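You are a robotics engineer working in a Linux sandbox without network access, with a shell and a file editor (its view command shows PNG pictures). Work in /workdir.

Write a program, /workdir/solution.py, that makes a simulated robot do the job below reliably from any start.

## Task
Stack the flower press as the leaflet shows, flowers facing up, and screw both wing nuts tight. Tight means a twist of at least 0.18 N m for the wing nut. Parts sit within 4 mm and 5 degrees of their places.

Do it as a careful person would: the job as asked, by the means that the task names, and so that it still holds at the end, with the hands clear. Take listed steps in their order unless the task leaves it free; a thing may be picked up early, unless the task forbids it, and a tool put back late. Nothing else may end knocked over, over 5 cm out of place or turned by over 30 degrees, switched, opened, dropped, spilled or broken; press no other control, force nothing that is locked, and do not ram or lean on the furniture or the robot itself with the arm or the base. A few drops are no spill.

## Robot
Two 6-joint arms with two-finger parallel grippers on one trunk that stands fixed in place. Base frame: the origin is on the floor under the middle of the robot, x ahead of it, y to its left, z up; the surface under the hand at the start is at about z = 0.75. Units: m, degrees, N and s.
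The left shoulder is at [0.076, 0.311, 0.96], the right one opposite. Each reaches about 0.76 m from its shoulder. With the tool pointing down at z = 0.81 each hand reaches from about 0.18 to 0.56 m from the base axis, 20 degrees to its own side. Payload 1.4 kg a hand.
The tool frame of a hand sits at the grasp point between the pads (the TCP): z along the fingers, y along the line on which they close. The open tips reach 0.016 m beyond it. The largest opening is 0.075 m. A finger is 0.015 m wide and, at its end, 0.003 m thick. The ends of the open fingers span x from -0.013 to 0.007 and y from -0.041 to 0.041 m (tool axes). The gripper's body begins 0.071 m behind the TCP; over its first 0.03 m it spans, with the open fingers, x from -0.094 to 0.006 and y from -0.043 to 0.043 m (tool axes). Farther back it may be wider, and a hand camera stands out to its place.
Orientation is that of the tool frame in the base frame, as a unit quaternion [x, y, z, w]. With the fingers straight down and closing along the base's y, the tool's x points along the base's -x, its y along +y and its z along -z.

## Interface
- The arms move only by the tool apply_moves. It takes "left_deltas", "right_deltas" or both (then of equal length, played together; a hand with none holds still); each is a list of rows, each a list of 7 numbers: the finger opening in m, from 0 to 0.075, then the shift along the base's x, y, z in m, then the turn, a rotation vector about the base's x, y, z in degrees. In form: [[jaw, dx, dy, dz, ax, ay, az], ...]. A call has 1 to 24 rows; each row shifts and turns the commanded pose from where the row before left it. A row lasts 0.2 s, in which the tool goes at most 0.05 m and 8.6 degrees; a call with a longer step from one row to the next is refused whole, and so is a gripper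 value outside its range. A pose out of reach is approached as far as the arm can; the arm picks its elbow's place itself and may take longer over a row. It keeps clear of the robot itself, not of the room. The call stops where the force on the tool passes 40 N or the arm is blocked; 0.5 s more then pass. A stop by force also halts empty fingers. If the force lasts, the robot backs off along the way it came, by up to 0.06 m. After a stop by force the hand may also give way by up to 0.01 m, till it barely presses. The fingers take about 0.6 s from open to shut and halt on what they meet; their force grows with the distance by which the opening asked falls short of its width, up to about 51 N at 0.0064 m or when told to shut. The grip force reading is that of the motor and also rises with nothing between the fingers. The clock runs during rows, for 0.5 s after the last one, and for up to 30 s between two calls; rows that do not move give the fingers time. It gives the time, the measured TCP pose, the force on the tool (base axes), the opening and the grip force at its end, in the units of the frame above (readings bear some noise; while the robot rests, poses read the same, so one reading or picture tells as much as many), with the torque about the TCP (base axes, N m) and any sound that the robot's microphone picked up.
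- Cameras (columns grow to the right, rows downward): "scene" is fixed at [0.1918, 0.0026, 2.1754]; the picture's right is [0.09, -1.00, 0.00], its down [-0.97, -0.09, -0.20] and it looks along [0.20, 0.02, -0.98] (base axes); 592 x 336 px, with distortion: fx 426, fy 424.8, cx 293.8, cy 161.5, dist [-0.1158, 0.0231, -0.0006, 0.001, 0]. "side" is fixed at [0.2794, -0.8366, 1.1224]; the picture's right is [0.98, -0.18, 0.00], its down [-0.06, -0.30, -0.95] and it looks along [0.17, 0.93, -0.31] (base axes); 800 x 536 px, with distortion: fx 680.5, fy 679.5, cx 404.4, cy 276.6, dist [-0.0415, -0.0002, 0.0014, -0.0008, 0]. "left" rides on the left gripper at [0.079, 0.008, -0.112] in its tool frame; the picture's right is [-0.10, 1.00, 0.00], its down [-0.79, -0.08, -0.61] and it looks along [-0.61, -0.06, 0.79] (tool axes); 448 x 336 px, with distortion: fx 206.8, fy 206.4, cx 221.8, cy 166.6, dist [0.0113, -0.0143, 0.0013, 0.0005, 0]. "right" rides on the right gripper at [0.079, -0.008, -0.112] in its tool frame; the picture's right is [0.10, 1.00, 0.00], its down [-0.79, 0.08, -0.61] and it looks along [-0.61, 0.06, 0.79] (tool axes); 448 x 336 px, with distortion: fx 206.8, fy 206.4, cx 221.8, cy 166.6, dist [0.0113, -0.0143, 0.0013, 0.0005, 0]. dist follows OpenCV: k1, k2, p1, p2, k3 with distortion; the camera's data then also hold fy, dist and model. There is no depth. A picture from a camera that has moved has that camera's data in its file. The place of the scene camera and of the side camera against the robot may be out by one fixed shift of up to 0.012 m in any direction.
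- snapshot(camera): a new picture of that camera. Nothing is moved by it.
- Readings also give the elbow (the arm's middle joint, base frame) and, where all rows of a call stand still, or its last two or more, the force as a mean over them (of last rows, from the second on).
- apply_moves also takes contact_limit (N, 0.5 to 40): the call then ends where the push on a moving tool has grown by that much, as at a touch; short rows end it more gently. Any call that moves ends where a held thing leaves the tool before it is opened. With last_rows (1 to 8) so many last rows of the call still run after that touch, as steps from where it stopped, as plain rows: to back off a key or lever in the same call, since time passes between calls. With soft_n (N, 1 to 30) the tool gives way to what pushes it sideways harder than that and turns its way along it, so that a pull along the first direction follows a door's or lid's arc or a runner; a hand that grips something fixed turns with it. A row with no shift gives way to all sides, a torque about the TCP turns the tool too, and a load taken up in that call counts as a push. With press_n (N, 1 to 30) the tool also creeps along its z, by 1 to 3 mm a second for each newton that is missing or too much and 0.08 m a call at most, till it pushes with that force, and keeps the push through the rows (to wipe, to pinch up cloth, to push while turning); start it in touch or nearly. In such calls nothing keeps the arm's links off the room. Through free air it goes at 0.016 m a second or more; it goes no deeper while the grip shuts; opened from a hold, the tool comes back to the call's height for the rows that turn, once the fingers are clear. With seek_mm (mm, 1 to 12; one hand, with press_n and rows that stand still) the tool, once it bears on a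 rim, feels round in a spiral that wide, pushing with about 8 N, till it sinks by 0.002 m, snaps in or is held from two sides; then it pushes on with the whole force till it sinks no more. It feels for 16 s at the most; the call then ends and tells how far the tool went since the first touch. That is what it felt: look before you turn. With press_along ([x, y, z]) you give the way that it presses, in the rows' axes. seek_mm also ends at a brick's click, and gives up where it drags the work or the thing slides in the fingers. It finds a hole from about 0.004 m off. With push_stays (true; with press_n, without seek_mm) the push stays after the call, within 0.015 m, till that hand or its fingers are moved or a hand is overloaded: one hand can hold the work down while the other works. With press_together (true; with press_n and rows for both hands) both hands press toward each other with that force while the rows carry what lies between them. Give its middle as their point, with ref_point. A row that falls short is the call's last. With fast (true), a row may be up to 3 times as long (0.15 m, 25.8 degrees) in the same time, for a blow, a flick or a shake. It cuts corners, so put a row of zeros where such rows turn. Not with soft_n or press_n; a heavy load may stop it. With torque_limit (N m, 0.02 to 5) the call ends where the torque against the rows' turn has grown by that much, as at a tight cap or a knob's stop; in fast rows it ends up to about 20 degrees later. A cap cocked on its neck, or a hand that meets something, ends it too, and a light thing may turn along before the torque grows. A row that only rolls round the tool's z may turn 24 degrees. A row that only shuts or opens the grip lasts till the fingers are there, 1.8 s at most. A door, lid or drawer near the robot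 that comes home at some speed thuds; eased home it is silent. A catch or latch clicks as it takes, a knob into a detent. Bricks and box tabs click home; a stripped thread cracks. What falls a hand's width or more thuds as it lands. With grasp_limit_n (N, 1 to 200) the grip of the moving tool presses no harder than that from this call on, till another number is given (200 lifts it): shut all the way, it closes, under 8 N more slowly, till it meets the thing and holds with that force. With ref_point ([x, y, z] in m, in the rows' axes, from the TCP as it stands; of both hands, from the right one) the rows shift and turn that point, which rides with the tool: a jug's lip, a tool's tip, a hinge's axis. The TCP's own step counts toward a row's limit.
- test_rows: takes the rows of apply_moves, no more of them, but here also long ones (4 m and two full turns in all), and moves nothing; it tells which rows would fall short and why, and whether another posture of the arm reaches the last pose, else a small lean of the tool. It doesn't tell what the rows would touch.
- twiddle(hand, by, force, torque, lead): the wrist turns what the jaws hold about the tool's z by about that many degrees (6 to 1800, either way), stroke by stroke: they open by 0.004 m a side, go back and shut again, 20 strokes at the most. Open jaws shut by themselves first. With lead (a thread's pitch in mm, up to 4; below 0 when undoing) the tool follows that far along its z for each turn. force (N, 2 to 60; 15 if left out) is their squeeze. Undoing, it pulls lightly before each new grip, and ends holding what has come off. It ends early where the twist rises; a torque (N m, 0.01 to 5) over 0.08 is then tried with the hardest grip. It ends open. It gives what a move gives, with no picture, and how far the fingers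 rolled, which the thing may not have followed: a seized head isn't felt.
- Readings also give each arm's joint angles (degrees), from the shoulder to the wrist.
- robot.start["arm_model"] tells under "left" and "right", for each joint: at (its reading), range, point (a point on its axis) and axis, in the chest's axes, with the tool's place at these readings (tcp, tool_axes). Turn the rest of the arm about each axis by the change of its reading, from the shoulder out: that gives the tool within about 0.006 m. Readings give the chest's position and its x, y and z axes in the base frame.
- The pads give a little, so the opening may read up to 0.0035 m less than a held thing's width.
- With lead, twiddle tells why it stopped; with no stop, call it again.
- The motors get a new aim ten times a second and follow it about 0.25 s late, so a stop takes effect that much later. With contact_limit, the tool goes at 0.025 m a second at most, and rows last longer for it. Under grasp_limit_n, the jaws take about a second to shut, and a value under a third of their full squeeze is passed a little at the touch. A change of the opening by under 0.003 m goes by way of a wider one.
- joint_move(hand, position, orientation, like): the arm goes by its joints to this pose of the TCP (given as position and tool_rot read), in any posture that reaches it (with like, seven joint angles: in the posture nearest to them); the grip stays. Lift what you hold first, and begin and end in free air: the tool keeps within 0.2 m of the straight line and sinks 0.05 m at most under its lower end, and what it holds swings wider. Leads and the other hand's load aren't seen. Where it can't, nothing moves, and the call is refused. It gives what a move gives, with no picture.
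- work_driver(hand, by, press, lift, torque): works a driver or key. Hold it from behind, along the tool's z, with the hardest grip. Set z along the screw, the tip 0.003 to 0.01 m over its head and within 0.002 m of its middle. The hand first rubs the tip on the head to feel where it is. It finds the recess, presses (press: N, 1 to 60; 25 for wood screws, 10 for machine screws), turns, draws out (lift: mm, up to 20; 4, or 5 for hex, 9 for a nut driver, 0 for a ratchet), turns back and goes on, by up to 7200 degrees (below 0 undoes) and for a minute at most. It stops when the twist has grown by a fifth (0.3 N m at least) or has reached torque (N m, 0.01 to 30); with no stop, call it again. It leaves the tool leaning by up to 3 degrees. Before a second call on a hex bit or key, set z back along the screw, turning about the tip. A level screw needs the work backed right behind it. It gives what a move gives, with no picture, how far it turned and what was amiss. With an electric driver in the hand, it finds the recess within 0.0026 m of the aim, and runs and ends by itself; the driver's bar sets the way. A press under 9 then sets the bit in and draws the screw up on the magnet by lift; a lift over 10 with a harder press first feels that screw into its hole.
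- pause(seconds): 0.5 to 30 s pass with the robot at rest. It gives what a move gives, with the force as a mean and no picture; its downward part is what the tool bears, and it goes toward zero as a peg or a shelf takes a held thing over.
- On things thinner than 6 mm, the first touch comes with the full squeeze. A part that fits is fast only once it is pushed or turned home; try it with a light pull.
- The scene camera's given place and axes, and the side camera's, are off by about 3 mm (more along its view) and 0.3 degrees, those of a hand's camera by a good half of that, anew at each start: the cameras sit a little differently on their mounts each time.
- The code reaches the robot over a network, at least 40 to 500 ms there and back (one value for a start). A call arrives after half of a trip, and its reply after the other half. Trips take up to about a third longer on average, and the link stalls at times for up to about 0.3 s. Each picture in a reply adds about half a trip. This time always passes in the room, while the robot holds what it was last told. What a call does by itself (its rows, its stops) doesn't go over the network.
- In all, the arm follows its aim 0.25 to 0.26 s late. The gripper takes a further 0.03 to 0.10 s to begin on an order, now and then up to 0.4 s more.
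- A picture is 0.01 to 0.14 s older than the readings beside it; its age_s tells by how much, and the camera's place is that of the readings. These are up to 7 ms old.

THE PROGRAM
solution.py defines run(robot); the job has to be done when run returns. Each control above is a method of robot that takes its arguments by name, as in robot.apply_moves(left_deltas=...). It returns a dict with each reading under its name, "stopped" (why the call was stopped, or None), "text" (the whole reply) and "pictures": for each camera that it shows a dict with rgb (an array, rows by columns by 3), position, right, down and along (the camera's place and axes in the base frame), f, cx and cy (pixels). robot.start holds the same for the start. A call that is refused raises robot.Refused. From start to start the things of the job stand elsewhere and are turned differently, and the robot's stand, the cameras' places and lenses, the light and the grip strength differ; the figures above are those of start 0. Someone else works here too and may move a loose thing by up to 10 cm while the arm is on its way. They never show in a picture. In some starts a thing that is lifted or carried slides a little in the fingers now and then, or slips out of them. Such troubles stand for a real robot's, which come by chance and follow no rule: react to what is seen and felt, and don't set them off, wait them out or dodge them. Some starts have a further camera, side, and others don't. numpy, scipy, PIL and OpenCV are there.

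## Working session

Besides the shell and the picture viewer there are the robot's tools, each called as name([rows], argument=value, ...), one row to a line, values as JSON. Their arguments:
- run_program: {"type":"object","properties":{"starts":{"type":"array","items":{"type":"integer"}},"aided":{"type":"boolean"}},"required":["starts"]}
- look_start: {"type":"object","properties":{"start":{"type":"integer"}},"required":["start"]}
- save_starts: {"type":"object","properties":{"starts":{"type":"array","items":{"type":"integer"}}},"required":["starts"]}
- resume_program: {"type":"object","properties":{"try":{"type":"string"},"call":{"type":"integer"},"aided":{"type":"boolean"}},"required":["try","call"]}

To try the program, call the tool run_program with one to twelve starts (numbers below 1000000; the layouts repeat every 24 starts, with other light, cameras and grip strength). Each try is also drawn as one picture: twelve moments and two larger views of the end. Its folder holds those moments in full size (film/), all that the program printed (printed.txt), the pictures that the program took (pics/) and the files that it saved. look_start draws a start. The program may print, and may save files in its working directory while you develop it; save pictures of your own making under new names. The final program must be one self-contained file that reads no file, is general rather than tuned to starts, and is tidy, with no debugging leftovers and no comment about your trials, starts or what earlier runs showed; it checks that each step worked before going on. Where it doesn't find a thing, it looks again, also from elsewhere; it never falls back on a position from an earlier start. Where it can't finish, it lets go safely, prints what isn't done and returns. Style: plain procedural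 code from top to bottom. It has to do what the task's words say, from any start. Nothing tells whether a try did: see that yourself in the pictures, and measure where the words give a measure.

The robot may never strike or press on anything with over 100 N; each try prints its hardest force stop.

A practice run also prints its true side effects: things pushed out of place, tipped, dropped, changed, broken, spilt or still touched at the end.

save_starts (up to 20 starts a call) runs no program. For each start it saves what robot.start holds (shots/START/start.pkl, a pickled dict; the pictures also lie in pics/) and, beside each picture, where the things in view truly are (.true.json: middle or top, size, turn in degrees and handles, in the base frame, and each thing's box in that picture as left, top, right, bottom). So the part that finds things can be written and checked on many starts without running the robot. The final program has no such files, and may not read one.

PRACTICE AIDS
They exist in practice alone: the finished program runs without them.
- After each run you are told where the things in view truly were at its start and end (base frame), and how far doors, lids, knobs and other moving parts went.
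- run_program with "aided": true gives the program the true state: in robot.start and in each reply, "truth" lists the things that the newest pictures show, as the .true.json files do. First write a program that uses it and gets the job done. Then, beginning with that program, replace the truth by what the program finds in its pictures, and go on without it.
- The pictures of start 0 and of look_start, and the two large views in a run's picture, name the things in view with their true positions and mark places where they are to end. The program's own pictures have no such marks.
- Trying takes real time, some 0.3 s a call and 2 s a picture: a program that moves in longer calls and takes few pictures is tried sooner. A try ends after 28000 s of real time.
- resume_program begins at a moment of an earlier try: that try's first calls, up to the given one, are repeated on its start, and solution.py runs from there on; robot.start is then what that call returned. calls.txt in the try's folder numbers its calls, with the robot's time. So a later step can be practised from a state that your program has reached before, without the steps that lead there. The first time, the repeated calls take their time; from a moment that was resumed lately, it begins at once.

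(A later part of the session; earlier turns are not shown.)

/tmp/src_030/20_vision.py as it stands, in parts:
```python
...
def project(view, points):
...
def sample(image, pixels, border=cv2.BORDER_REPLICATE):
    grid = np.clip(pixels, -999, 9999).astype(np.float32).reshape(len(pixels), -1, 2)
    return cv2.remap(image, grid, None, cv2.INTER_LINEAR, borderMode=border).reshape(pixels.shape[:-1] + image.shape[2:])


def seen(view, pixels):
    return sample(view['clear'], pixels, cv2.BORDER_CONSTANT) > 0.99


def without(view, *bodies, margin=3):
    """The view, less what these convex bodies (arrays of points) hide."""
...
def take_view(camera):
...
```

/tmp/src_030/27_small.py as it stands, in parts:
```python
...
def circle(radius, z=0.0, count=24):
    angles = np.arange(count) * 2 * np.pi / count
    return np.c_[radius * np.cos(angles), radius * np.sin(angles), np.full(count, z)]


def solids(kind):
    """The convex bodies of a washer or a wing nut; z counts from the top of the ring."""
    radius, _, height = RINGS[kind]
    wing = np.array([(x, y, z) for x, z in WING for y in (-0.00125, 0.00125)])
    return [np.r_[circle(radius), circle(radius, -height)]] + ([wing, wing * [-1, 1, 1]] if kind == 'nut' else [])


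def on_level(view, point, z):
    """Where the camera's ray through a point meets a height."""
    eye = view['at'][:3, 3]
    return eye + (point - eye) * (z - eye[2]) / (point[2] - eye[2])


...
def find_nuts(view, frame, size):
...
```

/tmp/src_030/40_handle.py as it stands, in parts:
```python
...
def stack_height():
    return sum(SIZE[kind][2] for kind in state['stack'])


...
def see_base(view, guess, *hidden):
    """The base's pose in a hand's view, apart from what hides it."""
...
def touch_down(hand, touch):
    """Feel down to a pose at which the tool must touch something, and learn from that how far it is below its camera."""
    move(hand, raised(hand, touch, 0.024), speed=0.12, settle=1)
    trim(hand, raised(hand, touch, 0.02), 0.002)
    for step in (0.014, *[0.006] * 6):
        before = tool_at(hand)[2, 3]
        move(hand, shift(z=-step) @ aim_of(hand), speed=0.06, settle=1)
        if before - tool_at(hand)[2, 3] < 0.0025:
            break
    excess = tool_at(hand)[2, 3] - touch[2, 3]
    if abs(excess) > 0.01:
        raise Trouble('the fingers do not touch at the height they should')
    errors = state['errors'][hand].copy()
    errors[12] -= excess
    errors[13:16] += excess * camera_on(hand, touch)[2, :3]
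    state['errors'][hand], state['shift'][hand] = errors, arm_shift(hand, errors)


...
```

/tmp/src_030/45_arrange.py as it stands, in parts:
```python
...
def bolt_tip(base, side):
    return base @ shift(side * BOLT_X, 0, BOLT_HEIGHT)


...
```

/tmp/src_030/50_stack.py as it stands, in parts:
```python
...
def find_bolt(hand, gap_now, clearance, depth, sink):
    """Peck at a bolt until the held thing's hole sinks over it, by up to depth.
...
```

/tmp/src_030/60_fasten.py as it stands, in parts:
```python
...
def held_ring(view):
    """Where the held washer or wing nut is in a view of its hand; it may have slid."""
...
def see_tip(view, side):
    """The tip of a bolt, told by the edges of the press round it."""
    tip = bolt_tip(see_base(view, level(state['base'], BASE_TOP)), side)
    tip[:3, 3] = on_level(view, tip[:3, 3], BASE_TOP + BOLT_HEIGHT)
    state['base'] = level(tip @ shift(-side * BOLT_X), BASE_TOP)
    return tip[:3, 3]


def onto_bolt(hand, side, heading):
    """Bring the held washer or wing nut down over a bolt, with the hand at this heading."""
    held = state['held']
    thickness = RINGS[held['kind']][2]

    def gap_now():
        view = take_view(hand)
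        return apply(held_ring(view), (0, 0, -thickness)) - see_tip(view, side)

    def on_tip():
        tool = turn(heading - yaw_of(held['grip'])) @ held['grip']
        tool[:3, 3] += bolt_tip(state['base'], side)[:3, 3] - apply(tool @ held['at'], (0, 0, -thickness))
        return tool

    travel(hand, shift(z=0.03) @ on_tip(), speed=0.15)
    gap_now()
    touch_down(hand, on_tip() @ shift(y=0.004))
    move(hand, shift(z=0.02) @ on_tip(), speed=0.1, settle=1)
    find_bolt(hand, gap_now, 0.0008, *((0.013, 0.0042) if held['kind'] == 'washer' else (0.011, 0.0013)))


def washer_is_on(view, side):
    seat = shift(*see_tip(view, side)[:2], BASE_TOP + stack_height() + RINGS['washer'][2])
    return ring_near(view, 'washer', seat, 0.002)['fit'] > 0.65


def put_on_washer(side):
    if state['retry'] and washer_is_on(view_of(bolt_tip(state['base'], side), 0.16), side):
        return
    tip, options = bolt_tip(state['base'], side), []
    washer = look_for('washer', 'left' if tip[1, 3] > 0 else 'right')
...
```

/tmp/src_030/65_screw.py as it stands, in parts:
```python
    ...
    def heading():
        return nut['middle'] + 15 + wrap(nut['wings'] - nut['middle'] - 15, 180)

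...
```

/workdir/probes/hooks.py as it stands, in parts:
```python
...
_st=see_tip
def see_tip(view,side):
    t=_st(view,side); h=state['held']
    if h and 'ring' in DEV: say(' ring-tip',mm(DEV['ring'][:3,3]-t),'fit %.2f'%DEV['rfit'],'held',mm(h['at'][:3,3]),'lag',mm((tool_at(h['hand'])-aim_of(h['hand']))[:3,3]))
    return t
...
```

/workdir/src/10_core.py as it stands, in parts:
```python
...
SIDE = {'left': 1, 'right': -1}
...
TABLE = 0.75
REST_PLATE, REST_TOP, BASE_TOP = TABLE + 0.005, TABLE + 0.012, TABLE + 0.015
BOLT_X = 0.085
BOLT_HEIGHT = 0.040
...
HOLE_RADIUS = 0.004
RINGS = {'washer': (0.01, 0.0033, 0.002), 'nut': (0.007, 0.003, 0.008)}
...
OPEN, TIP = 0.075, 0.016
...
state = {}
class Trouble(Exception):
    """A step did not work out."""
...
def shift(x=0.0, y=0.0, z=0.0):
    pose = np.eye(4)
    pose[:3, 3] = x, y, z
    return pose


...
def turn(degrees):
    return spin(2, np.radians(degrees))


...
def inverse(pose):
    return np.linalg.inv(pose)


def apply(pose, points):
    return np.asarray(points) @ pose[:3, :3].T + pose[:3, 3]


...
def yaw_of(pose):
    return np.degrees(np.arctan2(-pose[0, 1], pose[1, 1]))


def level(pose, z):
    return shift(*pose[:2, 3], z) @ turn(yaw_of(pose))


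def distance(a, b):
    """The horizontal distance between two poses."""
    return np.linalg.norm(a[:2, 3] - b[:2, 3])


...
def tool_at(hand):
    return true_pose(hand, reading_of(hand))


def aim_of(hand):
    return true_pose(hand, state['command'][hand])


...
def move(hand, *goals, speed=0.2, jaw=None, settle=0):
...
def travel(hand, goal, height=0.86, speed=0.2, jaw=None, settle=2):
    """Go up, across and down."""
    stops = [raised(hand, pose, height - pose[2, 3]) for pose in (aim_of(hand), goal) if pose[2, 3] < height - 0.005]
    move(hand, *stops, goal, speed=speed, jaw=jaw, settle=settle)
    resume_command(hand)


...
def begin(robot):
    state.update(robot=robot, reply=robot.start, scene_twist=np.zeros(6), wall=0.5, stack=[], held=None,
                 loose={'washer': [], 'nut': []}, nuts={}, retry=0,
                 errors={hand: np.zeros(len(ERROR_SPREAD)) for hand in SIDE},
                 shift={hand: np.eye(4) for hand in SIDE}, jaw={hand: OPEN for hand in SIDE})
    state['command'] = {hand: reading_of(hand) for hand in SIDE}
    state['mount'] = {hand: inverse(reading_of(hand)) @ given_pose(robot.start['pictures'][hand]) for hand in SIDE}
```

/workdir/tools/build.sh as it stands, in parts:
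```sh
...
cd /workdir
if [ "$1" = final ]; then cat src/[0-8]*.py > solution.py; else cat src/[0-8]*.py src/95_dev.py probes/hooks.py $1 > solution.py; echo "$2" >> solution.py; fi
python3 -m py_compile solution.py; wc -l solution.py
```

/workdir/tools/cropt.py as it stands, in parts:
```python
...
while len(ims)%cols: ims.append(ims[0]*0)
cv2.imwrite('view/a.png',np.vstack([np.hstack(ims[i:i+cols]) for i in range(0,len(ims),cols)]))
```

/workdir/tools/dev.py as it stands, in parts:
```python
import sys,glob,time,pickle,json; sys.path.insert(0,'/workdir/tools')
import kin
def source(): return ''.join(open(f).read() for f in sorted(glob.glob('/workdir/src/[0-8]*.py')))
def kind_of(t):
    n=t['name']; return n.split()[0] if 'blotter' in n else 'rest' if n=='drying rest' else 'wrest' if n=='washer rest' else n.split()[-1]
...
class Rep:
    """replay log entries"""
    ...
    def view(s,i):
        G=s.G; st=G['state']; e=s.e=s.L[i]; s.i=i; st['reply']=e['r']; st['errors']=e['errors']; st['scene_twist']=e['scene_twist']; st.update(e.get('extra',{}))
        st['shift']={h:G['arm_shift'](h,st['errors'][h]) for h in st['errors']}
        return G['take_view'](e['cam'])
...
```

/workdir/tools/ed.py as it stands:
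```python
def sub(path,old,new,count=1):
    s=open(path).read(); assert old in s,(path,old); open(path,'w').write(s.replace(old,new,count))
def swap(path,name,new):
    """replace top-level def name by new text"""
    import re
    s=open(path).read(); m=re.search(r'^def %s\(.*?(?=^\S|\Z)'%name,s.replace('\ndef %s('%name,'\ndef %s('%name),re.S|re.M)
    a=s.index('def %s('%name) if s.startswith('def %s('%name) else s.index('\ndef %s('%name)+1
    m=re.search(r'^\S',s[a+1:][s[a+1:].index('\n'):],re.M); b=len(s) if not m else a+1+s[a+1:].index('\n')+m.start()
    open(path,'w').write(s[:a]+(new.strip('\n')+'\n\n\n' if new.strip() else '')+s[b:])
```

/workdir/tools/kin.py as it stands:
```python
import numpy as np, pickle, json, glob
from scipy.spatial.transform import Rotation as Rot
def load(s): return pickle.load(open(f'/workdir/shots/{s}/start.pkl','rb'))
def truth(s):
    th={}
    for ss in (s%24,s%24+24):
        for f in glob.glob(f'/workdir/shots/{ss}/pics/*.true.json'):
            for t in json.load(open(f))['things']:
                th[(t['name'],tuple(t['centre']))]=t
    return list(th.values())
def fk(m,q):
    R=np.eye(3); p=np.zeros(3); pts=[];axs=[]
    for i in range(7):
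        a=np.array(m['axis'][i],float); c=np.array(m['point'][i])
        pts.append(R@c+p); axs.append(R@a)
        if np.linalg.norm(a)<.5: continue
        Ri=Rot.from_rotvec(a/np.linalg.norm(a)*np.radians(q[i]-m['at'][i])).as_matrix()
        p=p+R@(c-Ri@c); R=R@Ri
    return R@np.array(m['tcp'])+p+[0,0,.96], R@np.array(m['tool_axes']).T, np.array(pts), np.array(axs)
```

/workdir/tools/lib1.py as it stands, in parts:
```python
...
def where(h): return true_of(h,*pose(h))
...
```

```bash
cd /workdir; cat > tools/tipset.py <<'E'
# collect the views round a bolt into a cache
import sys; sys.path.insert(0,'/workdir/tools')
from dev import *
exec(source())
import os
path='/workdir/view/tipset.pkl'; S=pickle.load(open(path,'rb')) if os.path.exists(path) else []
for run in sys.argv[1:]:
    R=Rep(globals(),run); S=[s for s in S if s['run']!=run]; n=0
    for i,e in enumerate(R.L):
        if e['tag'] in('gap_now','take_nut','put_on_washer') and e['cam'] in SIDE and len(e['extra']['stack'])==8:
            n+=1
            if n>40 and i%4: continue
            S.append(dict(run=run,i=i,call=e['call'],tag=e['tag'],held=e['extra']['held'] and e['extra']['held']['kind']))
pickle.dump(S,open(path,'wb')); print(len(S))
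E
python3 tools/tipset.py 023_start7 024_start1 025_start2 025_start3 025_start4 026_start1 026_start2 026_start4 029_start2 030_start0 030_start1 030_start2 030_start4 030_start5
cat > tools/tip1.py <<'E'
import sys; sys.path.insert(0,'/workdir/tools')
from dev import *
exec(source())
S=pickle.load(open('/workdir/view/tipset.pkl','rb')); S=[s for s in S if eval(sys.argv[1])][::int(sys.argv[2])]; ims=[]; R=None
for s in S[:32]:
    if not R or R.run!=s['run']: R=Rep(globals(),s['run'])
    v=R.view(s['i']); side=min((1,-1),key=lambda k:distance(bolt_tip(state['base'],k),v['tool']))
    try: t=see_tip(v,side)
    except Trouble: t=bolt_tip(state['base'],side)[:3,3]
    SC=3; c=project(v,t); im=cv2.resize(v['image'][...,::-1].astype(np.uint8),None,fx=SC,fy=SC,interpolation=cv2.INTER_CUBIC)
    for p in project(v,t+np.r_[circle(.003,0,8),circle(.004,-.011,8)]): cv2.circle(im,tuple(((p+.5)*SC-.5).round().astype(int)),1,(0,0,255),-1)
    im=cv2.getRectSubPix(im,(200,200),(float(c[0]*SC),float(c[1]*SC+15))); cv2.putText(im,'%s c%d'%(s['run'].replace('_start','/'),s['call']),(3,194),0,.45,(0,255,255),1); ims.append(im)
while len(ims)%8: ims.append(ims[0]*0)
cv2.imwrite('view/a.png',np.vstack([np.hstack(ims[i:i+8]) for i in range(0,len(ims),8)])); print(len(S))
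E
python3 tools/tip1.py "s['held']=='washer'" 6
```

```text
414
36
```

View /workdir/view/a.png

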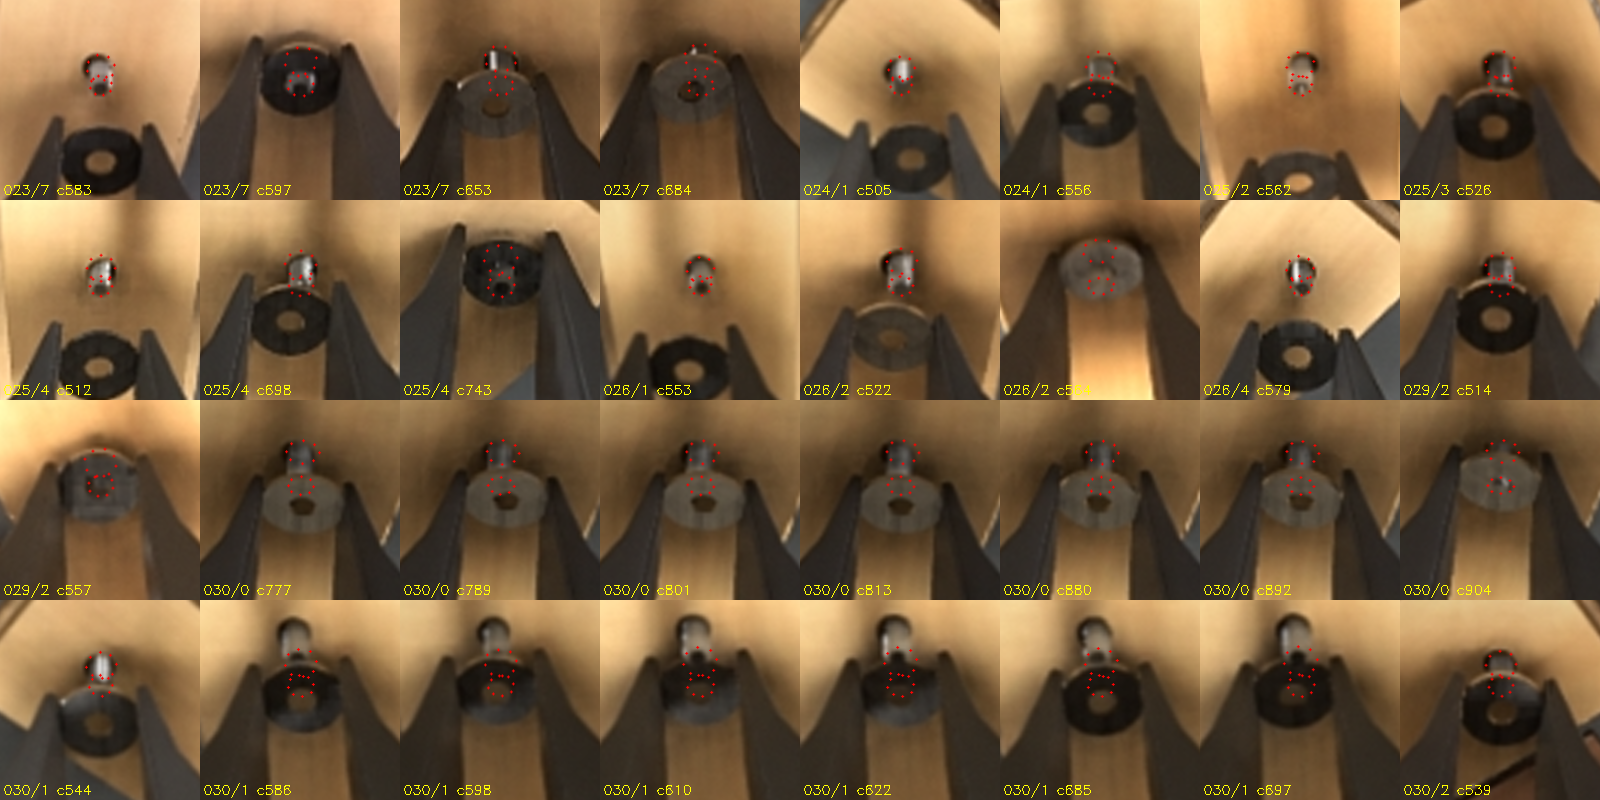

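```bash
cd /workdir; python3 tools/tip1.py "s['held']!='washer'" 6
```

```text
34
```

View /workdir/view/a.png

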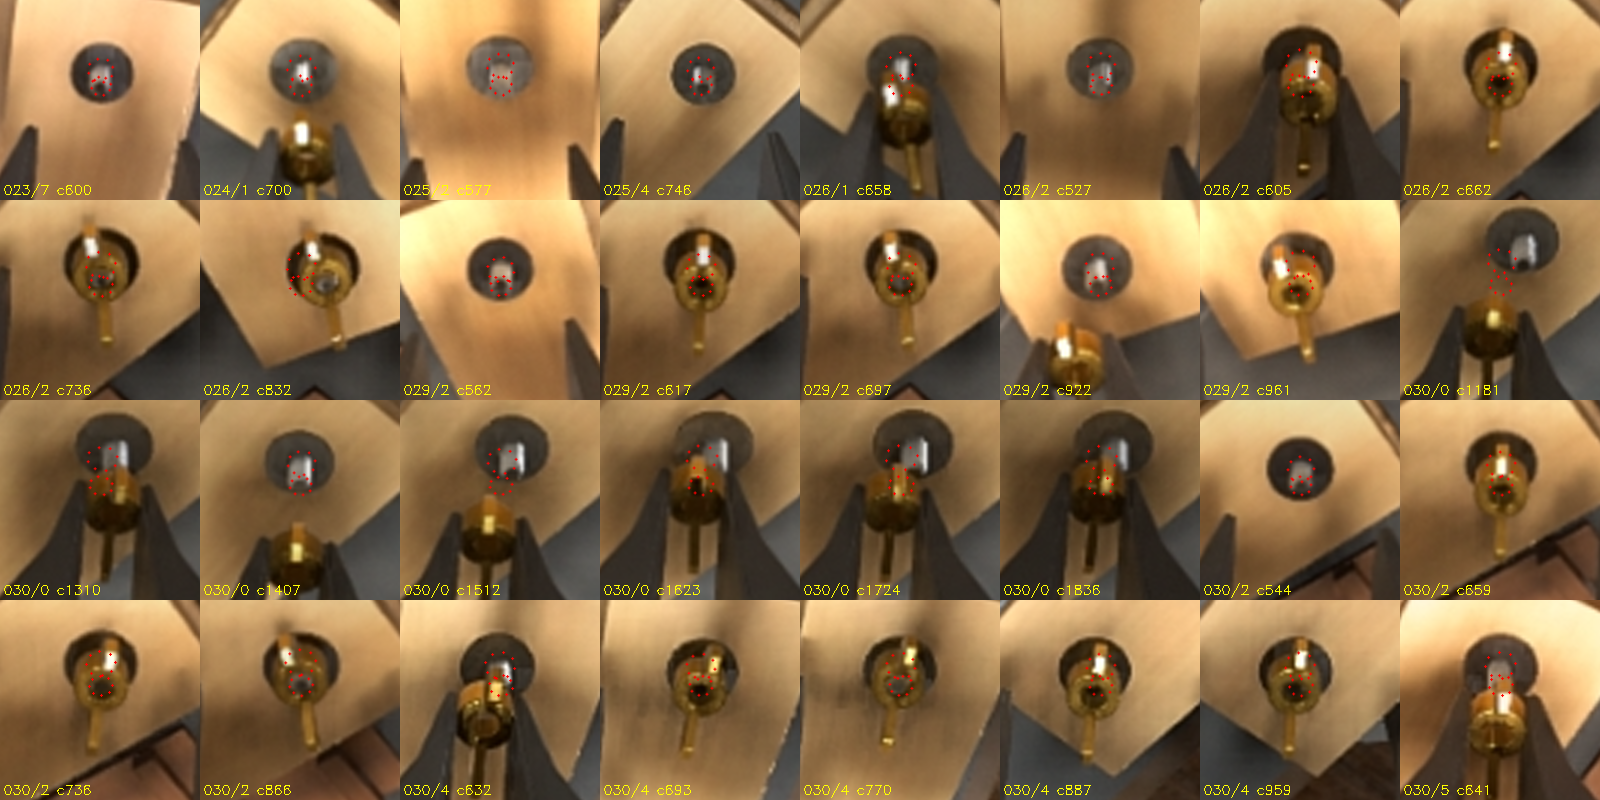

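```bash
cd /workdir; cat >> src/27_small.py <<'E'


def round_on_wood(view, point, radius, reach):
    """The middle of a grey or dark disc on wood near a point, told by its rim on the camera's side, and its fit."""
    red, _, blue = np.moveaxis(np.log(view['image'] + 8), -1, 0)
    rim = circle(1, count=48)
    rim = rim[rim @ (view['at'][:3, 3] - point) > -0.2 * distance(view['at'], shift(*point))]
    for step, span in ((0.0005, reach), (0.000125, 0.0005)):
        steps = np.arange(-span, span + step / 2, step)
        middles = point + [(x, y, 0) for x in steps for y in steps]
        inside, outside = (project(view, middles[:, None] + rim * (radius + gap)) for gap in (-0.0007, 0.0007))
        contrasts = np.tanh((sample(2 * red - blue, outside) - sample(2 * red - blue, inside)) / 0.7)
        fits = np.where(seen(view, inside) & seen(view, outside), contrasts, 0.1).mean(1)
        point = middles[fits.argmax()]
    return point, fits.max()
E
cat > tools/tip2.py <<'E'
import sys; sys.path.insert(0,'/workdir/tools')
from dev import *
exec(source())
S=pickle.load(open('/workdir/view/tipset.pkl','rb')); R=None; out=[]
for s in S:
    if not R or R.run!=s['run']: R=Rep(globals(),s['run'])
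    v=R.view(s['i']); side=min((1,-1),key=lambda k:distance(bolt_tip(state['base'],k),v['tool']))
    try: t=see_tip(v,side); ok=1
    except Trouble: t=bolt_tip(state['base'],side)[:3,3]; ok=0
    w=s['held']=='washer'; h=state['held']
    if h: v=without(v,*[apply(v['tool']@h['at'],b) for b in solids(h['kind'])],margin=2)
    p,f=round_on_wood(v,t+[0,0,-.011 if w else -.009],.004 if w else .01,.009)
    d=(turn(-yaw_of(v['tool']))[:2,:2]@(p-t)[:2])*1000; out.append((s['run'],s['call'],w,ok,d.round(1).tolist(),round(float(f),2),round(float(v['tool'][2,3]),3)))
pickle.dump(out,open('/workdir/view/tip2.pkl','wb'))
import itertools
for k,g in itertools.groupby(out,lambda o:(o[0],o[2])):
    g=list(g); print(k,' '.join('%s%.1f,%.1f/%d'%('' if o[3] else '!',*o[4],o[5]*100) for o in g[:14]))
E
time python3 tools/tip2.py
```

```text
('023_start7', True) 0.2,-0.8/63 0.2,-0.9/68 -0.2,-0.3/65 0.2,-1.1/63 -4.9,-2.1/24 -4.4,-1.8/26 -4.9,-1.3/23
('023_start7', False) 0.6,0.4/75
('023_start7', True) 0.8,-0.4/40 0.9,-0.4/47 -0.0,-0.4/44 1.1,-0.3/53 0.6,-0.3/45 0.1,-0.4/46 1.1,-0.1/56 1.2,-0.3/55 0.6,-0.3/48 0.0,-0.8/38 1.1,-0.4/55 -2.2,2.8/17 -3.0,-2.6/19 -1.9,2.7/19
('023_start7', False) 0.2,-0.5/63
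('024_start1', True) 0.4,-0.4/47 -0.0,-0.4/44 0.4,-0.5/46 -6.0,-4.9/13
('024_start1', False) 0.6,0.6/65
('024_start1', True) 1.6,0.5/51 1.5,0.7/35 1.6,0.6/41 -8.6,-3.4/16
('024_start1', False) 0.6,0.2/68 -1.3,-1.5/62 0.6,0.6/61 0.4,0.7/61 0.4,0.6/60 0.4,0.4/64 -1.6,-1.9/61 0.2,0.5/57
('025_start2', True) 1.8,-0.1/56 1.3,-0.0/48 1.0,0.0/55 -7.4,2.8/23
('025_start2', False) 0.7,-0.1/57
('025_start2', True) 1.0,0.5/56 0.5,0.2/61 0.5,-0.1/57 -6.8,5.7/20
('025_start2', False) 0.0,-0.1/64 0.9,0.2/73
('025_start3', True) 0.7,-0.3/64 0.5,-0.5/65 0.9,-0.5/70 -5.5,6.0/11
('025_start3', False) 2.0,-0.3/73
('025_start3', True) 2.0,0.6/46 1.6,0.5/50 1.2,0.3/37 -5.5,-0.5/20
('025_start3', False) 2.6,0.6/33 2.0,-0.1/68
('025_start4', True) 1.0,0.2/60 1.0,0.3/63 1.0,0.2/61 1.1,0.2/61 1.1,0.5/65 0.9,0.3/57 0.6,0.7/60 -1.7,-9.7/18 -7.8,8.6/20
('025_start4', False) 0.8,-0.3/67
('025_start4', True) 0.5,0.0/67 0.6,-0.1/70 0.0,-0.5/45 -5.2,-7.4/13
('025_start4', False) 1.4,1.0/76 1.1,-0.7/70
('026_start1', True) 0.9,-0.4/48 0.4,-0.0/44 0.5,-0.0/47 -5.5,1.2/22 -5.4,-6.5/13
('026_start1', False) 1.6,0.3/69
('026_start1', True) -0.1,-0.3/64 -0.1,-0.4/61 0.3,-0.4/62 -8.4,-2.1/24
('026_start1', False) 0.9,0.3/70 0.5,0.5/64 0.4,0.4/64 0.2,0.5/62 0.3,0.6/66 0.8,0.4/65 0.2,0.5/65 0.7,0.5/63 0.2,0.5/63
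('026_start2', True) 1.2,-0.1/56 0.7,-0.1/53 0.5,0.1/56 -6.5,2.3/21
('026_start2', False) 0.6,-0.4/61
('026_start2', True) 1.0,0.1/52 0.9,1.5/45 0.5,-0.1/46 0.6,1.6/37 -4.6,6.1/19
('026_start2', False) -0.2,-0.3/56 -0.6,0.2/73 -0.5,0.1/77 -0.9,0.4/74 -1.0,0.0/63 -0.7,0.1/56 -1.7,-0.2/44 0.7,-0.3/46 -2.4,-0.1/42 -2.2,-0.3/47 0.8,-0.2/53 0.4,-0.3/53 0.3,-0.3/55 0.4,-0.4/47
('026_start4', True) 0.6,0.3/53 0.4,0.0/44 0.1,0.3/55 -5.0,-2.5/22 -5.5,7.4/18
('026_start4', False) 0.5,-0.1/73
('026_start4', True) 0.7,0.1/68 1.2,-0.0/66 0.6,-0.5/44 -7.0,1.5/12
('026_start4', False) 1.5,0.8/80
('029_start2', True) 0.9,-0.3/59 0.9,-0.1/56 0.7,-0.3/59 -6.0,-5.7/18 -8.4,-4.6/20
('029_start2', False) 0.6,-0.6/76
('029_start2', True) 0.4,-0.1/50 -1.6,0.6/34 -0.4,0.8/50 -4.9,-1.0/20 -7.2,7.0/11
('029_start2', False) 0.1,-0.2/77 -0.9,-0.6/76 -0.6,-0.7/76 -1.1,-0.6/76 -2.0,-1.0/42 -2.8,-0.5/52 -0.4,-0.5/48 -3.2,0.3/44 -0.3,0.3/43 0.0,-0.2/49 -0.0,-0.3/48 -2.7,-0.4/43 -0.0,0.2/49 -0.1,0.3/53
('030_start0', True) 0.5,-0.1/60 0.7,-0.7/61 0.3,-0.7/59 0.8,-0.8/63 0.8,-0.7/60 0.8,-0.5/59 0.8,-0.6/56 0.4,-1.1/61 0.9,-0.6/55 0.8,-0.7/63 0.0,-0.9/48 0.4,-0.5/50 0.4,-0.6/52 0.5,-0.5/51
('030_start0', False) -8.3,4.7/70 -6.0,2.6/57 -5.8,2.6/61 -5.7,2.4/62 -5.5,2.3/65 -5.9,2.7/57 -5.8,2.7/69 -5.6,2.5/59 -5.7,2.6/59 -5.6,2.4/54 -5.8,2.7/53 -5.2,2.4/61 -1.1,-0.7/69 -5.9,2.4/56
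('030_start1', True) 0.1,-0.1/56 0.1,-0.1/54 0.1,-0.1/56 -6.4,2.8/12
('030_start1', False) 1.4,-0.5/69
('030_start1', True) -8.6,-0.9/60 -8.3,-0.8/67 -7.8,-1.3/71 -8.2,-1.2/76 -8.2,-0.7/72 -8.2,-0.7/72 -8.4,-0.7/74 -8.1,-0.8/73 -8.0,-0.9/73 -0.1,-0.4/73 -8.5,-0.8/73 -8.2,-0.6/73 -8.2,-1.0/75 -8.2,-1.0/76
('030_start2', True) 0.4,-0.1/64 0.1,-0.3/65 -0.4,-0.3/64 -6.4,-0.4/18
('030_start2', False) -0.0,-0.3/78
('030_start2', True) 0.9,0.4/49 0.5,0.6/54 0.9,0.4/55 -6.0,8.6/14
('030_start2', False) 0.5,0.5/77 -0.4,-0.2/73 -0.3,0.0/75 -0.3,-0.2/75 -0.6,-0.2/44 -0.5,0.0/57 -1.5,-0.4/55 -1.3,-0.8/52 -1.8,0.0/52 -1.6,-0.1/53 -1.8,-0.2/51 -1.7,-0.0/51 2.3,0.2/42 -0.7,0.2/44
('030_start4', True) 1.1,-0.1/50 0.6,0.0/42 0.6,0.3/45 -4.6,-3.3/20 -4.5,-2.2/20 -5.5,8.4/16
('030_start4', False) 0.9,-0.6/75
('030_start4', True) 0.6,0.7/67 0.4,0.6/63 0.3,2.7/46 -5.0,0.2/28 -5.3,-0.4/17
('030_start4', False) 1.7,0.2/80 0.6,-0.6/72 0.5,-0.2/66 0.2,-0.8/71 0.0,-0.8/50 0.1,-0.1/47 -0.0,-0.1/45 0.3,0.3/45 0.2,0.5/44 -0.1,0.5/46 -0.1,0.1/41 2.8,0.4/38 -0.1,0.1/45 -0.4,0.0/41
('030_start5', True) 1.2,0.0/52 1.0,-0.2/66 0.8,-0.1/56 -3.5,11.7/10
('030_start5', False) 0.6,-0.2/63
('030_start5', True) 1.5,0.1/44 0.2,0.9/22 1.3,0.2/43 -7.7,-2.3/18
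('030_start5', False) 2.3,0.5/66 0.7,0.1/65 0.7,-0.0/70 0.7,0.1/69 0.5,-1.2/35 0.8,0.1/30 0.5,0.8/35 0.7,1.2/33 0.9,0.7/42 1.3,0.5/35 1.4,0.1/33 1.4,0.0/33 -0.8,0.6/24 1.6,0.3/38
real	1m15.232s
user	1m13.982s
sys	0m1.163s
```

```bash
cd /workdir; for r in 026_start2 029_start2 030_start2 030_start4 030_start5; do grep "nut on bolt" runs/$r/say.txt | sed 's/.*bolt //' | tr '\n' ';'; echo; done; grep -n "TROUBLE" runs/030_start*/say.txt | cut -c1-150 | grep -v start0
```

```text
0.79 [2.0, -1.0] 6;0.78 [2.0, -2.8] 0;0.80 [1.7, -0.5] 6;0.79 [1.5, 0.0] 6;0.81 [1.7, -0.3] 6;0.80 [1.5, 0.0] 6;0.80 [1.7, 0.0] 6;0.78 [2.0, -0.5] 0;0.73 [0.3, -1.3] -12;0.75 [-0.2, -1.3] 0;0.73 [0.0, -1.5] 6;0.73 [-0.5, -2.3] 6;
0.84 [0.7, -0.3] 5;0.79 [1.0, -0.5] 5;0.81 [1.2, -0.8] 5;0.82 [1.7, -0.5] 11;0.83 [0.7, 0.0] -6;0.75 [-0.5, -0.8] -19;0.77 [0.0, -0.8] 5;0.77 [-0.7, -0.8] 6;0.78 [0.5, 0.5] 23;0.78 [0.7, 0.5] -1;0.76 [0.5, 0.0] -6;0.79 [0.7, 0.3] -6;0.77 [2.0, 0.5] -2;0.68 [0.5, -2.5] 8;0.70 [0.7, 0.5] 3;0.71 [0.7, 1.3] 2;0.76 [0.7, 0.3] 8;0.70 [0.5, 0.5] 8;0.65 [0.5, 0.3] 14;0.66 [1.2, 0.0] 2;0.50 [4.0, 4.0] -82;0.59 [4.5, 12.5] -61;0.61 [4.2, 12.2] -67;0.58 [3.7, 12.2] -67;0.60 [5.0, 11.2] -67;0.59 [4.2, 11.7] -61;0.60 [4.2, 11.7] -61;
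0.84 [0.5, -0.3] 8;0.84 [0.5, -0.5] 7;0.84 [0.0, 0.5] 7;0.83 [-0.2, 0.5] 7;0.83 [0.3, 0.3] 7;0.82 [0.5, 0.3] 13;0.78 [-0.3, 0.3] -5;0.76 [0.5, 0.8] 1;0.74 [0.0, 0.8] -5;0.77 [0.0, 1.0] -5;0.75 [0.2, 0.5] -5;0.74 [0.7, 0.5] -7;0.74 [0.5, 0.0] 18;0.75 [0.7, 0.5] 25;
0.85 [-0.5, 1.7] -7;0.84 [-0.5, 1.2] -7;0.84 [0.0, 1.0] -7;0.83 [1.0, 1.5] -1;0.86 [-0.3, 1.5] -13;0.83 [0.5, 0.7] 5;0.82 [0.7, 1.5] 11;0.83 [0.2, 1.0] -7;0.82 [0.2, 1.0] -13;0.78 [1.0, 1.5] 11;0.81 [0.3, 1.2] -13;0.73 [-1.0, 1.0] -1;0.84 [2.0, 2.3] 3;0.87 [1.5, 2.5] 3;0.85 [1.7, 2.3] 3;0.87 [1.5, 2.3] 2;0.86 [2.0, 2.5] 8;0.87 [1.2, 2.5] -10;0.88 [1.0, 2.8] 2;0.83 [1.0, 2.8] 2;0.85 [1.0, 2.8] 2;0.83 [1.0, 2.8] 2;0.82 [1.2, 2.5] 2;0.81 [1.0, 2.3] 1;0.86 [-1.0, -0.7] 34;
0.81 [0.0, 0.8] 3;0.77 [-0.5, 0.5] -3;0.78 [-1.7, 0.5] -9;0.80 [-1.2, 1.0] 9;0.77 [0.3, -1.0] 3;0.79 [-1.7, 0.5] -4;0.78 [0.5, 0.5] 9;0.73 [0.7, 1.5] 9;0.76 [1.5, 0.8] -3;0.76 [-0.5, 1.5] -16;0.70 [-1.0, 0.5] -3;0.71 [0.7, 0.8] 9;
runs/030_start1/say.txt:49:[233 532s] TROUBLE the spacer does not lie flat on the stack
runs/030_start1/say.txt:172:[622 1336s] TROUBLE the washer does not go on the bolt
runs/030_start1/say.txt:205:[719 1530s] TROUBLE the washer does not go on the bolt
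runs/030_start1/say.txt:210:[751 1594s] TROUBLE the fingers do not touch at the height they should
runs/030_start1/say.txt:214:[770 1630s] TROUBLE the fingers do not touch at the height they should
runs/030_start1/say.txt:218:[790 1668s] TROUBLE the fingers do not touch at the height they should
runs/030_start1/say.txt:222:[812 1710s] TROUBLE the fingers do not touch at the height they should
runs/030_start1/say.txt:226:[831 1746s] TROUBLE the fingers do not touch at the height they should
runs/030_start2/say.txt:209:[949 2281s] TROUBLE no loose nut is to be seen
runs/030_start2/say.txt:212:[996 2413s] TROUBLE no loose nut is to be seen
runs/030_start2/say.txt:214:[1040 2537s] TROUBLE no loose nut is to be seen
runs/030_start2/say.txt:217:[1086 2665s] TROUBLE no loose nut is to be seen
runs/030_start2/say.txt:219:[1130 2788s] TROUBLE no loose nut is to be seen
runs/030_start2/say.txt:222:[1177 2922s] TROUBLE no loose nut is to be seen
runs/030_start2/say.txt:235:[1280 3196s] TROUBLE no loose nut is to be seen
runs/030_start3/say.txt:135:[489 1072s] TROUBLE the washer is not where it was seen
runs/030_start3/say.txt:143:[520 1141s] TROUBLE the washer is not where it was seen
runs/030_start3/say.txt:148:[575 1264s] TROUBLE no loose washer is to be seen
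runs/030_start3/say.txt:150:[624 1388s] TROUBLE no loose washer is to be seen
runs/030_start4/say.txt:130:[487 973s] TROUBLE the left arm was stopped: stopped in row 23 (left hand): the arm was blocked; the commanded pose is now
runs/030_start5/say.txt:143:[520 1045s] TROUBLE the washer is not where it was seen
runs/030_start5/say.txt:147:[536 1077s] TROUBLE the washer is not where it was seen
runs/030_start5/say.txt:153:[560 1121s] TROUBLE the washer is not where it was seen
runs/030_start5/say.txt:209:[828 1697s] TROUBLE there is no free place for the wing nut
runs/030_start5/say.txt:211:[841 1722s] TROUBLE there is no free place for the wing nut
runs/030_start5/say.txt:213:[854 1746s] TROUBLE there is no free place for the wing nut
runs/030_start5/say.txt:215:[867 1771s] TROUBLE there is no free place for the wing nut
runs/030_start5/say.txt:217:[880 1797s] TROUBLE there is no free place for the wing nut
runs/030_start5/say.txt:219:[893 1821s] TROUBLE there is no free place for the wing nut
runs/030_start5/say.txt:221:[906 1846s] TROUBLE there is no free place for the wing nut
```

```bash
cd /workdir; python3 - <<'E'
import sys; sys.path.insert(0,'tools')
from ed import *
f='src/60_fasten.py'
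swap(f,'see_tip','''
def see_tip(view, side, just_seen=False):
    """The tip of a bolt, told by the edges of the press; the hole or the washer at its foot shows if those were mistaken."""
    held, last = state['held'], bolt_tip(state['base'], side)
    tip = bolt_tip(see_base(view, level(state['base'], BASE_TOP)), side)
    tip[:3, 3] = on_level(view, tip[:3, 3], BASE_TOP + BOLT_HEIGHT)
    radius, _, height = (HOLE_RADIUS, 0, 0) if held and held['kind'] == 'washer' else RINGS['washer']
    if held:
        view = without(view, *(apply(view['tool'] @ held['at'], body) for body in solids(held['kind'])), margin=2)
    foot, fit = round_on_wood(view, np.r_[tip[:2, 3], BASE_TOP + stack_height() + height], radius, 0.01)
    sure = shift(*foot) if fit > 0.33 else last if just_seen else tip
    if distance(sure, tip) > 0.0035:
        tip[:2, 3] = sure[:2, 3]
    state['base'] = level(tip @ shift(-side * BOLT_X), BASE_TOP)
    return tip[:3, 3]
''')
swap(f,'onto_bolt','''
def onto_bolt(hand, side, heading):
    """Bring the held washer or wing nut down over a bolt, with the hand at this heading."""
    held = state['held']
    thickness = RINGS[held['kind']][2]

    def gap_now(just_seen=True):
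        view = take_view(hand)
        hole, tip = apply(held_ring(view), (0, 0, -thickness)), see_tip(view, side, just_seen)
        if (tool_at(hand) - aim_of(hand))[2, 3] > 0.009 and hole[2] > tip[2] + 0.001:
            seemed, hole = hole, on_level(view, hole, tip[2])
            held['at'] = inverse(view['tool']) @ shift(*hole - seemed) @ view['tool'] @ held['at']
        return hole - tip

    def on_tip():
        tool = turn(heading - yaw_of(held['grip'])) @ held['grip']
        tool[:3, 3] += bolt_tip(state['base'], side)[:3, 3] - apply(tool @ held['at'], (0, 0, -thickness))
        return tool

    travel(hand, shift(z=0.03) @ on_tip(), speed=0.15)
    gap_now(just_seen=False)
    if held['kind'] == 'washer':
        lowest = min(apply(on_tip(), (0.004, 0, TIP))[2], BASE_TOP + BOLT_HEIGHT)
        touch = shift(*state['base'][:2, 0] * -0.032 * side, BASE_TOP + stack_height() - lowest) @ on_tip()
    else:
        touch = on_tip() @ shift(y=0.0045)
    touch_down(hand, touch)
    move(hand, shift(z=0.025) @ touch, shift(z=0.02) @ on_tip(), speed=0.1, settle=1)
    find_bolt(hand, gap_now, 0.0008, *((0.013, 0.0042) if held['kind'] == 'washer' else (0.011, 0.0013)))
''')
f='src/40_handle.py'
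sub(f,"""    if abs(excess) > 0.01:
        raise Trouble('the fingers do not touch at the height they should')
""","""    if abs(state['excess'][hand] + excess) > 0.011:
        raise Trouble('the fingers do not touch at the height they should')
    state['excess'][hand] += excess
""")
sub('src/10_core.py',"nuts={}, retry=0,","nuts={}, retry=0, excess={hand: 0.0 for hand in SIDE},")
sub('probes/hooks.py',"""def see_tip(view,side):
    t=_st(view,side);""","""def see_tip(view,side,*a):
    t=_st(view,side,*a);""")
E
grep -h "touch" runs/030_start[1-5]/say.txt runs/029*/say.txt runs/026*/say.txt | grep excess | awk '{printf "%s%s ", substr($4,1,1), $6} END {print ""}'
cat > tools/nc0.py <<'E'
# colours of nut candidates
import sys; sys.path.insert(0,'/workdir/tools')
from dev import *
exec(source())
for run in sys.argv[1:]:
    R=Rep(globals(),run); out=[]; n=0
    for i,e in enumerate(R.L):
        if e['tag'] in('view_of','sweep_views') and e['extra']['base'] is not None:
            n+=1
            if n>45: break
            v=R.view(i); T=[t for t in e['truth'] or [] if kind_of(t)=='nut']
            for p in find_nuts(v,shift(.52,0,TABLE+.008),(.66,1.2)):
                if p['fit']<.68: continue
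                ok=any(np.linalg.norm(p['at'][:2,3]-t['centre'][:2])<.015 for t in T)
                pts=apply(p['at'],np.r_[circle(.005,0,8),circle(.006,-.004,8)]); c=np.log(sample(v['image'],project(v,pts)).mean(0)+8)
                out.append('%s%d(%.2f %.2f %.1f)'%('+' if ok else '-',p['fit']*100,c[0]-c[1],c[1]-c[2],c[1]))
    print(run,' '.join(sorted(out)))
E
time python3 tools/nc0.py 030_start2 030_start1 030_start3 030_start5 030_start0
```

```text
l2.1 l0.2 l-0.3 l-8.4 l8.7 l-0.4 l-6.7 r3.5 r-1.0 l2.2 l-2.0 l1.0 l2.8 r-0.3 r0.4 r0.9 r-2.8 r7.5 l1.1 l0.0 r5.1 r-2.4 r1.6 r-2.1 r4.2 r-4.3 l4.4 l1.3 r1.2 r0.3 r0.1 r0.3 r-0.8 l1.8 l-0.1 l-0.7 r-1.5 r1.6 r3.9 r-0.8 l1.8 l-1.2 r1.1 r-1.5 r0.5 r0.7 l-0.2 l0.3 l0.2 l-0.6 l0.2 l1.2 l0.1 l-0.2 l0.3 l-0.6 l0.3 l-0.2 l1.8 l0.3 l0.4 l-0.6 l0.2 l-0.7 l1.7 l-0.8 l-0.7 l0.4 l-0.5 l0.4 l-0.3 l0.3 l-0.7 l0.9 l-0.6 l0.5 l-0.3 l0.4 l-0.3 r3.7 r-1.4 l1.9 l-1.5 r1.1 r-1.2 r4.5 r-2.8 r2.8 r-0.6 
030_start2 +71(0.07 0.43 5.3) +71(0.08 0.45 5.2) +71(0.22 0.67 4.9) +72(0.23 0.68 4.8) +73(0.23 0.56 5.1) +78(0.17 0.53 5.2) +79(0.26 0.69 4.8) +82(0.26 0.71 4.7) +82(0.27 0.70 4.6) +84(0.26 0.63 4.9) +85(0.09 0.52 5.1) +85(0.22 0.61 5.1) +86(0.28 0.66 4.8) +87(0.25 0.62 5.0) +88(0.25 0.57 4.4) +88(0.30 0.74 4.8) +88(0.32 0.80 4.8) +89(0.21 0.63 5.0) +89(0.28 0.69 4.9) +89(0.32 0.80 4.7) +90(0.25 0.62 4.4) +90(0.28 0.79 4.8) +90(0.29 0.71 4.8) +92(0.24 0.74 4.9) +92(0.31 0.79 4.3) +94(0.26 0.62 4.5) -68(0.37 0.33 4.3) -68(0.38 0.36 4.7) -68(0.40 0.36 4.7) -69(0.24 0.34 4.9) -69(0.35 0.32 4.4) -69(0.40 0.36 4.8) -69(0.40 0.38 4.5) -70(0.37 0.33 4.3) -70(0.37 0.35 5.1) -70(0.40 0.38 4.5) -70(0.48 0.67 5.0) -71(0.37 0.36 5.0) -73(0.34 0.32 5.0) -73(0.38 0.34 4.1) -73(0.40 0.38 4.5) -74(0.35 0.32 5.0) -74(0.39 0.35 4.2) -74(0.45 0.65 5.0) -76(0.39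 0.36 4.0) -76(0.45 0.65 5.0) -77(0.38 0.39 4.8) -78(0.20 0.41 4.9) -79(0.37 0.36 4.7) -79(0.37 0.36 4.9) -79(0.40 0.37 4.2) -80(0.39 0.35 4.9) -80(0.39 0.35 4.9) -88(0.27 0.22 4.3)
030_start1 +79(0.25 0.65 4.5) +83(0.21 0.64 4.6) +85(0.27 0.65 4.6) +86(0.19 0.58 4.7) +87(0.09 0.57 5.4) +87(0.23 0.68 4.6) +87(0.27 0.78 4.6) +88(0.24 0.69 4.6) +88(0.25 0.78 4.5) +89(0.24 0.75 4.7) +90(0.22 0.59 4.7) +90(0.24 0.75 4.7) +90(0.25 0.76 4.6) +90(0.26 0.75 4.6) +91(0.23 0.69 4.8) +91(0.25 0.67 4.7) +91(0.25 0.73 4.6) +91(0.29 0.81 4.6) +92(0.24 0.72 4.8) +92(0.25 0.77 4.7) +92(0.26 0.82 4.7) +93(0.24 0.69 4.7) +93(0.24 0.71 4.7) +93(0.25 0.78 4.8) +95(0.26 0.55 4.7) +96(0.23 0.60 4.7) -68(0.35 0.36 4.5) -69(0.28 0.51 5.3) -70(0.08 0.09 5.2) -70(0.29 0.25 4.7) -71(0.09 0.34 4.5) -71(0.34 0.41 4.7) -72(0.34 0.43 4.7) -74(0.08 0.11 5.2) -74(0.29 0.24 4.1) -74(0.34 0.30 5.0)
030_start3 +78(0.26 0.79 5.0) +83(0.09 0.34 5.2) +83(0.09 0.44 5.3) +84(0.31 0.76 4.4) +85(0.12 0.51 5.2) +86(0.17 0.56 5.2) +88(0.25 0.66 4.8) +88(0.27 0.68 4.8) +89(0.27 0.67 4.6) +89(0.27 0.68 4.7) +89(0.30 0.69 4.6) +90(0.25 0.65 5.0) +90(0.27 0.72 4.9) +90(0.28 0.67 4.7) +92(0.28 0.75 4.8) +92(0.31 0.81 4.7) +92(0.34 0.78 4.4) +93(0.26 0.71 4.5) +93(0.32 0.82 4.5) +94(0.33 0.79 4.4) +95(0.33 0.80 4.3) -68(0.39 0.35 4.0) -68(0.40 0.37 4.7) -69(0.30 0.26 4.7) -69(0.37 0.51 4.5) -69(0.38 0.33 4.6) -69(0.39 0.34 4.3) -69(0.39 0.52 4.6) -69(0.40 0.40 4.6) -69(0.47 0.68 5.0) -71(0.22 0.31 3.8) -71(0.30 0.26 4.7) -71(0.36 0.29 4.7) -71(0.37 0.29 4.7) -71(0.39 0.36 4.7) -71(0.39 0.37 4.5) -71(0.47 0.67 5.0) -72(0.37 0.30 4.7) -72(0.38 0.31 4.6) -72(0.38 0.31 4.6) -72(0.40 0.35 4.7) -73(0.21 0.30 3.8) -73(0.36 0.30 4.7) -73(0.37 0.36 4.8) -74(0.23 0.33 3.6) -74(0.30 0.47 4.8) -76(0.37 0.55 5.2) -76(0.39 0.34 4.4) -76(0.41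 0.39 4.4) -76(0.42 0.36 4.5) -77(0.21 0.36 5.0) -77(0.23 0.38 4.9) -77(0.43 0.61 5.0) -78(0.39 0.35 4.7) -81(0.16 0.28 5.1) -81(0.30 0.47 4.7) -82(0.16 0.26 5.1) -85(0.25 0.52 4.9) -85(0.27 0.42 5.0)
030_start5 +70(0.24 0.52 4.8) +81(0.23 0.53 4.4) +82(0.28 0.59 4.8) +83(0.07 0.41 5.4) +83(0.23 0.35 4.7) +84(0.26 0.53 4.3) +84(0.31 0.81 4.9) +85(0.23 0.71 5.0) +87(0.23 0.67 5.1) +88(0.13 0.62 5.3) +89(0.22 0.70 5.2) +89(0.23 0.71 5.1) +89(0.24 0.71 5.1) +90(0.22 0.72 5.2) +90(0.25 0.69 5.2) +90(0.25 0.74 5.1) +90(0.32 0.80 4.8) +90(0.33 0.79 4.8) +92(0.29 0.68 4.6) +93(0.27 0.62 4.7) -68(0.33 0.28 4.8) -69(0.40 0.39 4.9) -70(0.39 0.38 5.0) -71(0.33 0.27 4.7) -72(0.35 0.49 5.1) -73(0.34 0.29 4.8) -75(0.38 0.35 4.6) -75(0.39 0.37 4.9) -77(0.30 0.24 4.4) -79(0.40 0.41 5.1) -80(0.39 0.41 5.1) -80(0.39 0.41 5.1) -86(0.39 0.35 4.7)
030_start0 +78(0.04 0.29 5.4) +80(0.14 0.55 4.8) +81(0.05 0.37 5.3) +81(0.11 0.50 4.9) +82(0.11 0.50 4.9) +82(0.14 0.54 4.9) +84(0.16 0.62 4.9) +85(0.20 0.55 4.6) +87(0.19 0.61 5.0) +87(0.19 0.64 5.1) +88(0.15 0.64 5.2) +88(0.19 0.60 5.1) +88(0.21 0.68 5.0) +89(0.19 0.69 5.1) +89(0.20 0.64 4.9) +89(0.20 0.66 5.0) +89(0.21 0.59 4.9) +89(0.22 0.65 4.8) +89(0.24 0.76 4.6) +90(0.13 0.60 5.2) +90(0.21 0.63 4.7) +90(0.23 0.71 4.8) +90(0.24 0.71 4.3) +90(0.24 0.74 4.9) +90(0.26 0.70 4.4) +91(0.12 0.56 5.1) +91(0.22 0.73 4.8) +91(0.22 0.74 4.8) +91(0.24 0.66 4.7) +91(0.24 0.74 4.8) +91(0.24 0.78 4.7) +91(0.27 0.80 4.7) +92(0.19 0.63 5.1) +92(0.20 0.64 5.0) +92(0.21 0.71 5.0) +92(0.24 0.70 4.7) +92(0.24 0.73 4.6) +92(0.24 0.73 4.8) +92(0.24 0.76 4.8) +92(0.25 0.71 4.7) +92(0.25 0.73 4.5) +92(0.25 0.77 4.7) +92(0.26 0.72 4.3) +92(0.26 0.73 4.4) +92(0.26 0.74 4.7) +92(0.26 0.76 4.4) +92(0.26 0.76 4.6) +92(0.26 0.82 4.5) +92(0.27 0.80 4.6) +92(0.28 0.83 4.5) +92(0.28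 0.85 4.5) +92(0.31 0.87 4.5) +93(0.22 0.63 4.9) +93(0.23 0.73 4.8) +93(0.24 0.76 4.6) +93(0.24 0.76 4.7) +93(0.24 0.77 4.7) +93(0.25 0.69 4.6) +93(0.25 0.78 4.5) +93(0.26 0.78 4.7) +93(0.26 0.79 4.5) +93(0.26 0.80 4.5) +93(0.27 0.73 4.6) +93(0.27 0.74 4.6) +93(0.28 0.77 4.5) +93(0.31 0.89 4.4) +93(0.32 0.85 4.3) +93(0.32 0.86 4.4) +94(0.24 0.76 4.7) +94(0.28 0.79 4.6) +94(0.30 0.80 4.0) +94(0.31 0.80 4.1) -68(0.18 0.36 4.9) -83(0.32 0.29 4.1) -83(0.35 0.34 4.6) -84(0.40 0.40 3.7) -86(0.35 0.25 4.2) -88(0.38 0.36 3.9)
real	1m38.982s
user	1m36.325s
sys	0m3.227s
```

```bash
cd /workdir; diff -rq src /tmp/src_030; grep -n "just_seen\|resume_command\|JOINT_RANGE\|\['excess'\]\|def round_on_wood" src/*.py | cut -c1-140; python3 tools/lint.py
```

```text
Files src/10_core.py and /tmp/src_030/10_core.py differ
Files src/27_small.py and /tmp/src_030/27_small.py differ
Files src/40_handle.py and /tmp/src_030/40_handle.py differ
Files src/60_fasten.py and /tmp/src_030/60_fasten.py differ
src/10_core.py:33:JOINT_RANGE = np.radians([[-140, -84, 27, -84, -84, -114], [140, 114, 170, 84, 84, 114]])
src/10_core.py:245:    commands = [state['command'][hand]] + [forward(hand, np.clip(joints_for(hand, pose), *JOINT_RANGE)) for pose in poses
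src/10_core.py:312:def resume_command(hand):
src/10_core.py:328:    resume_command(hand)
src/27_small.py:96:def round_on_wood(view, point, radius, reach):
src/40_handle.py:175:    if abs(state['excess'][hand] + excess) > 0.011:
src/40_handle.py:177:    state['excess'][hand] += excess
src/60_fasten.py:159:def see_tip(view, side, just_seen=False):
src/60_fasten.py:168:    sure = shift(*foot) if fit > 0.33 else last if just_seen else tip
src/60_fasten.py:180:    def gap_now(just_seen=True):
src/60_fasten.py:182:        hole, tip = apply(held_ring(view), (0, 0, -thickness)), see_tip(view, side, just_seen)
src/60_fasten.py:194:    gap_now(just_seen=False)
unused []
long [318, 1064, 1718] lines 2044
```

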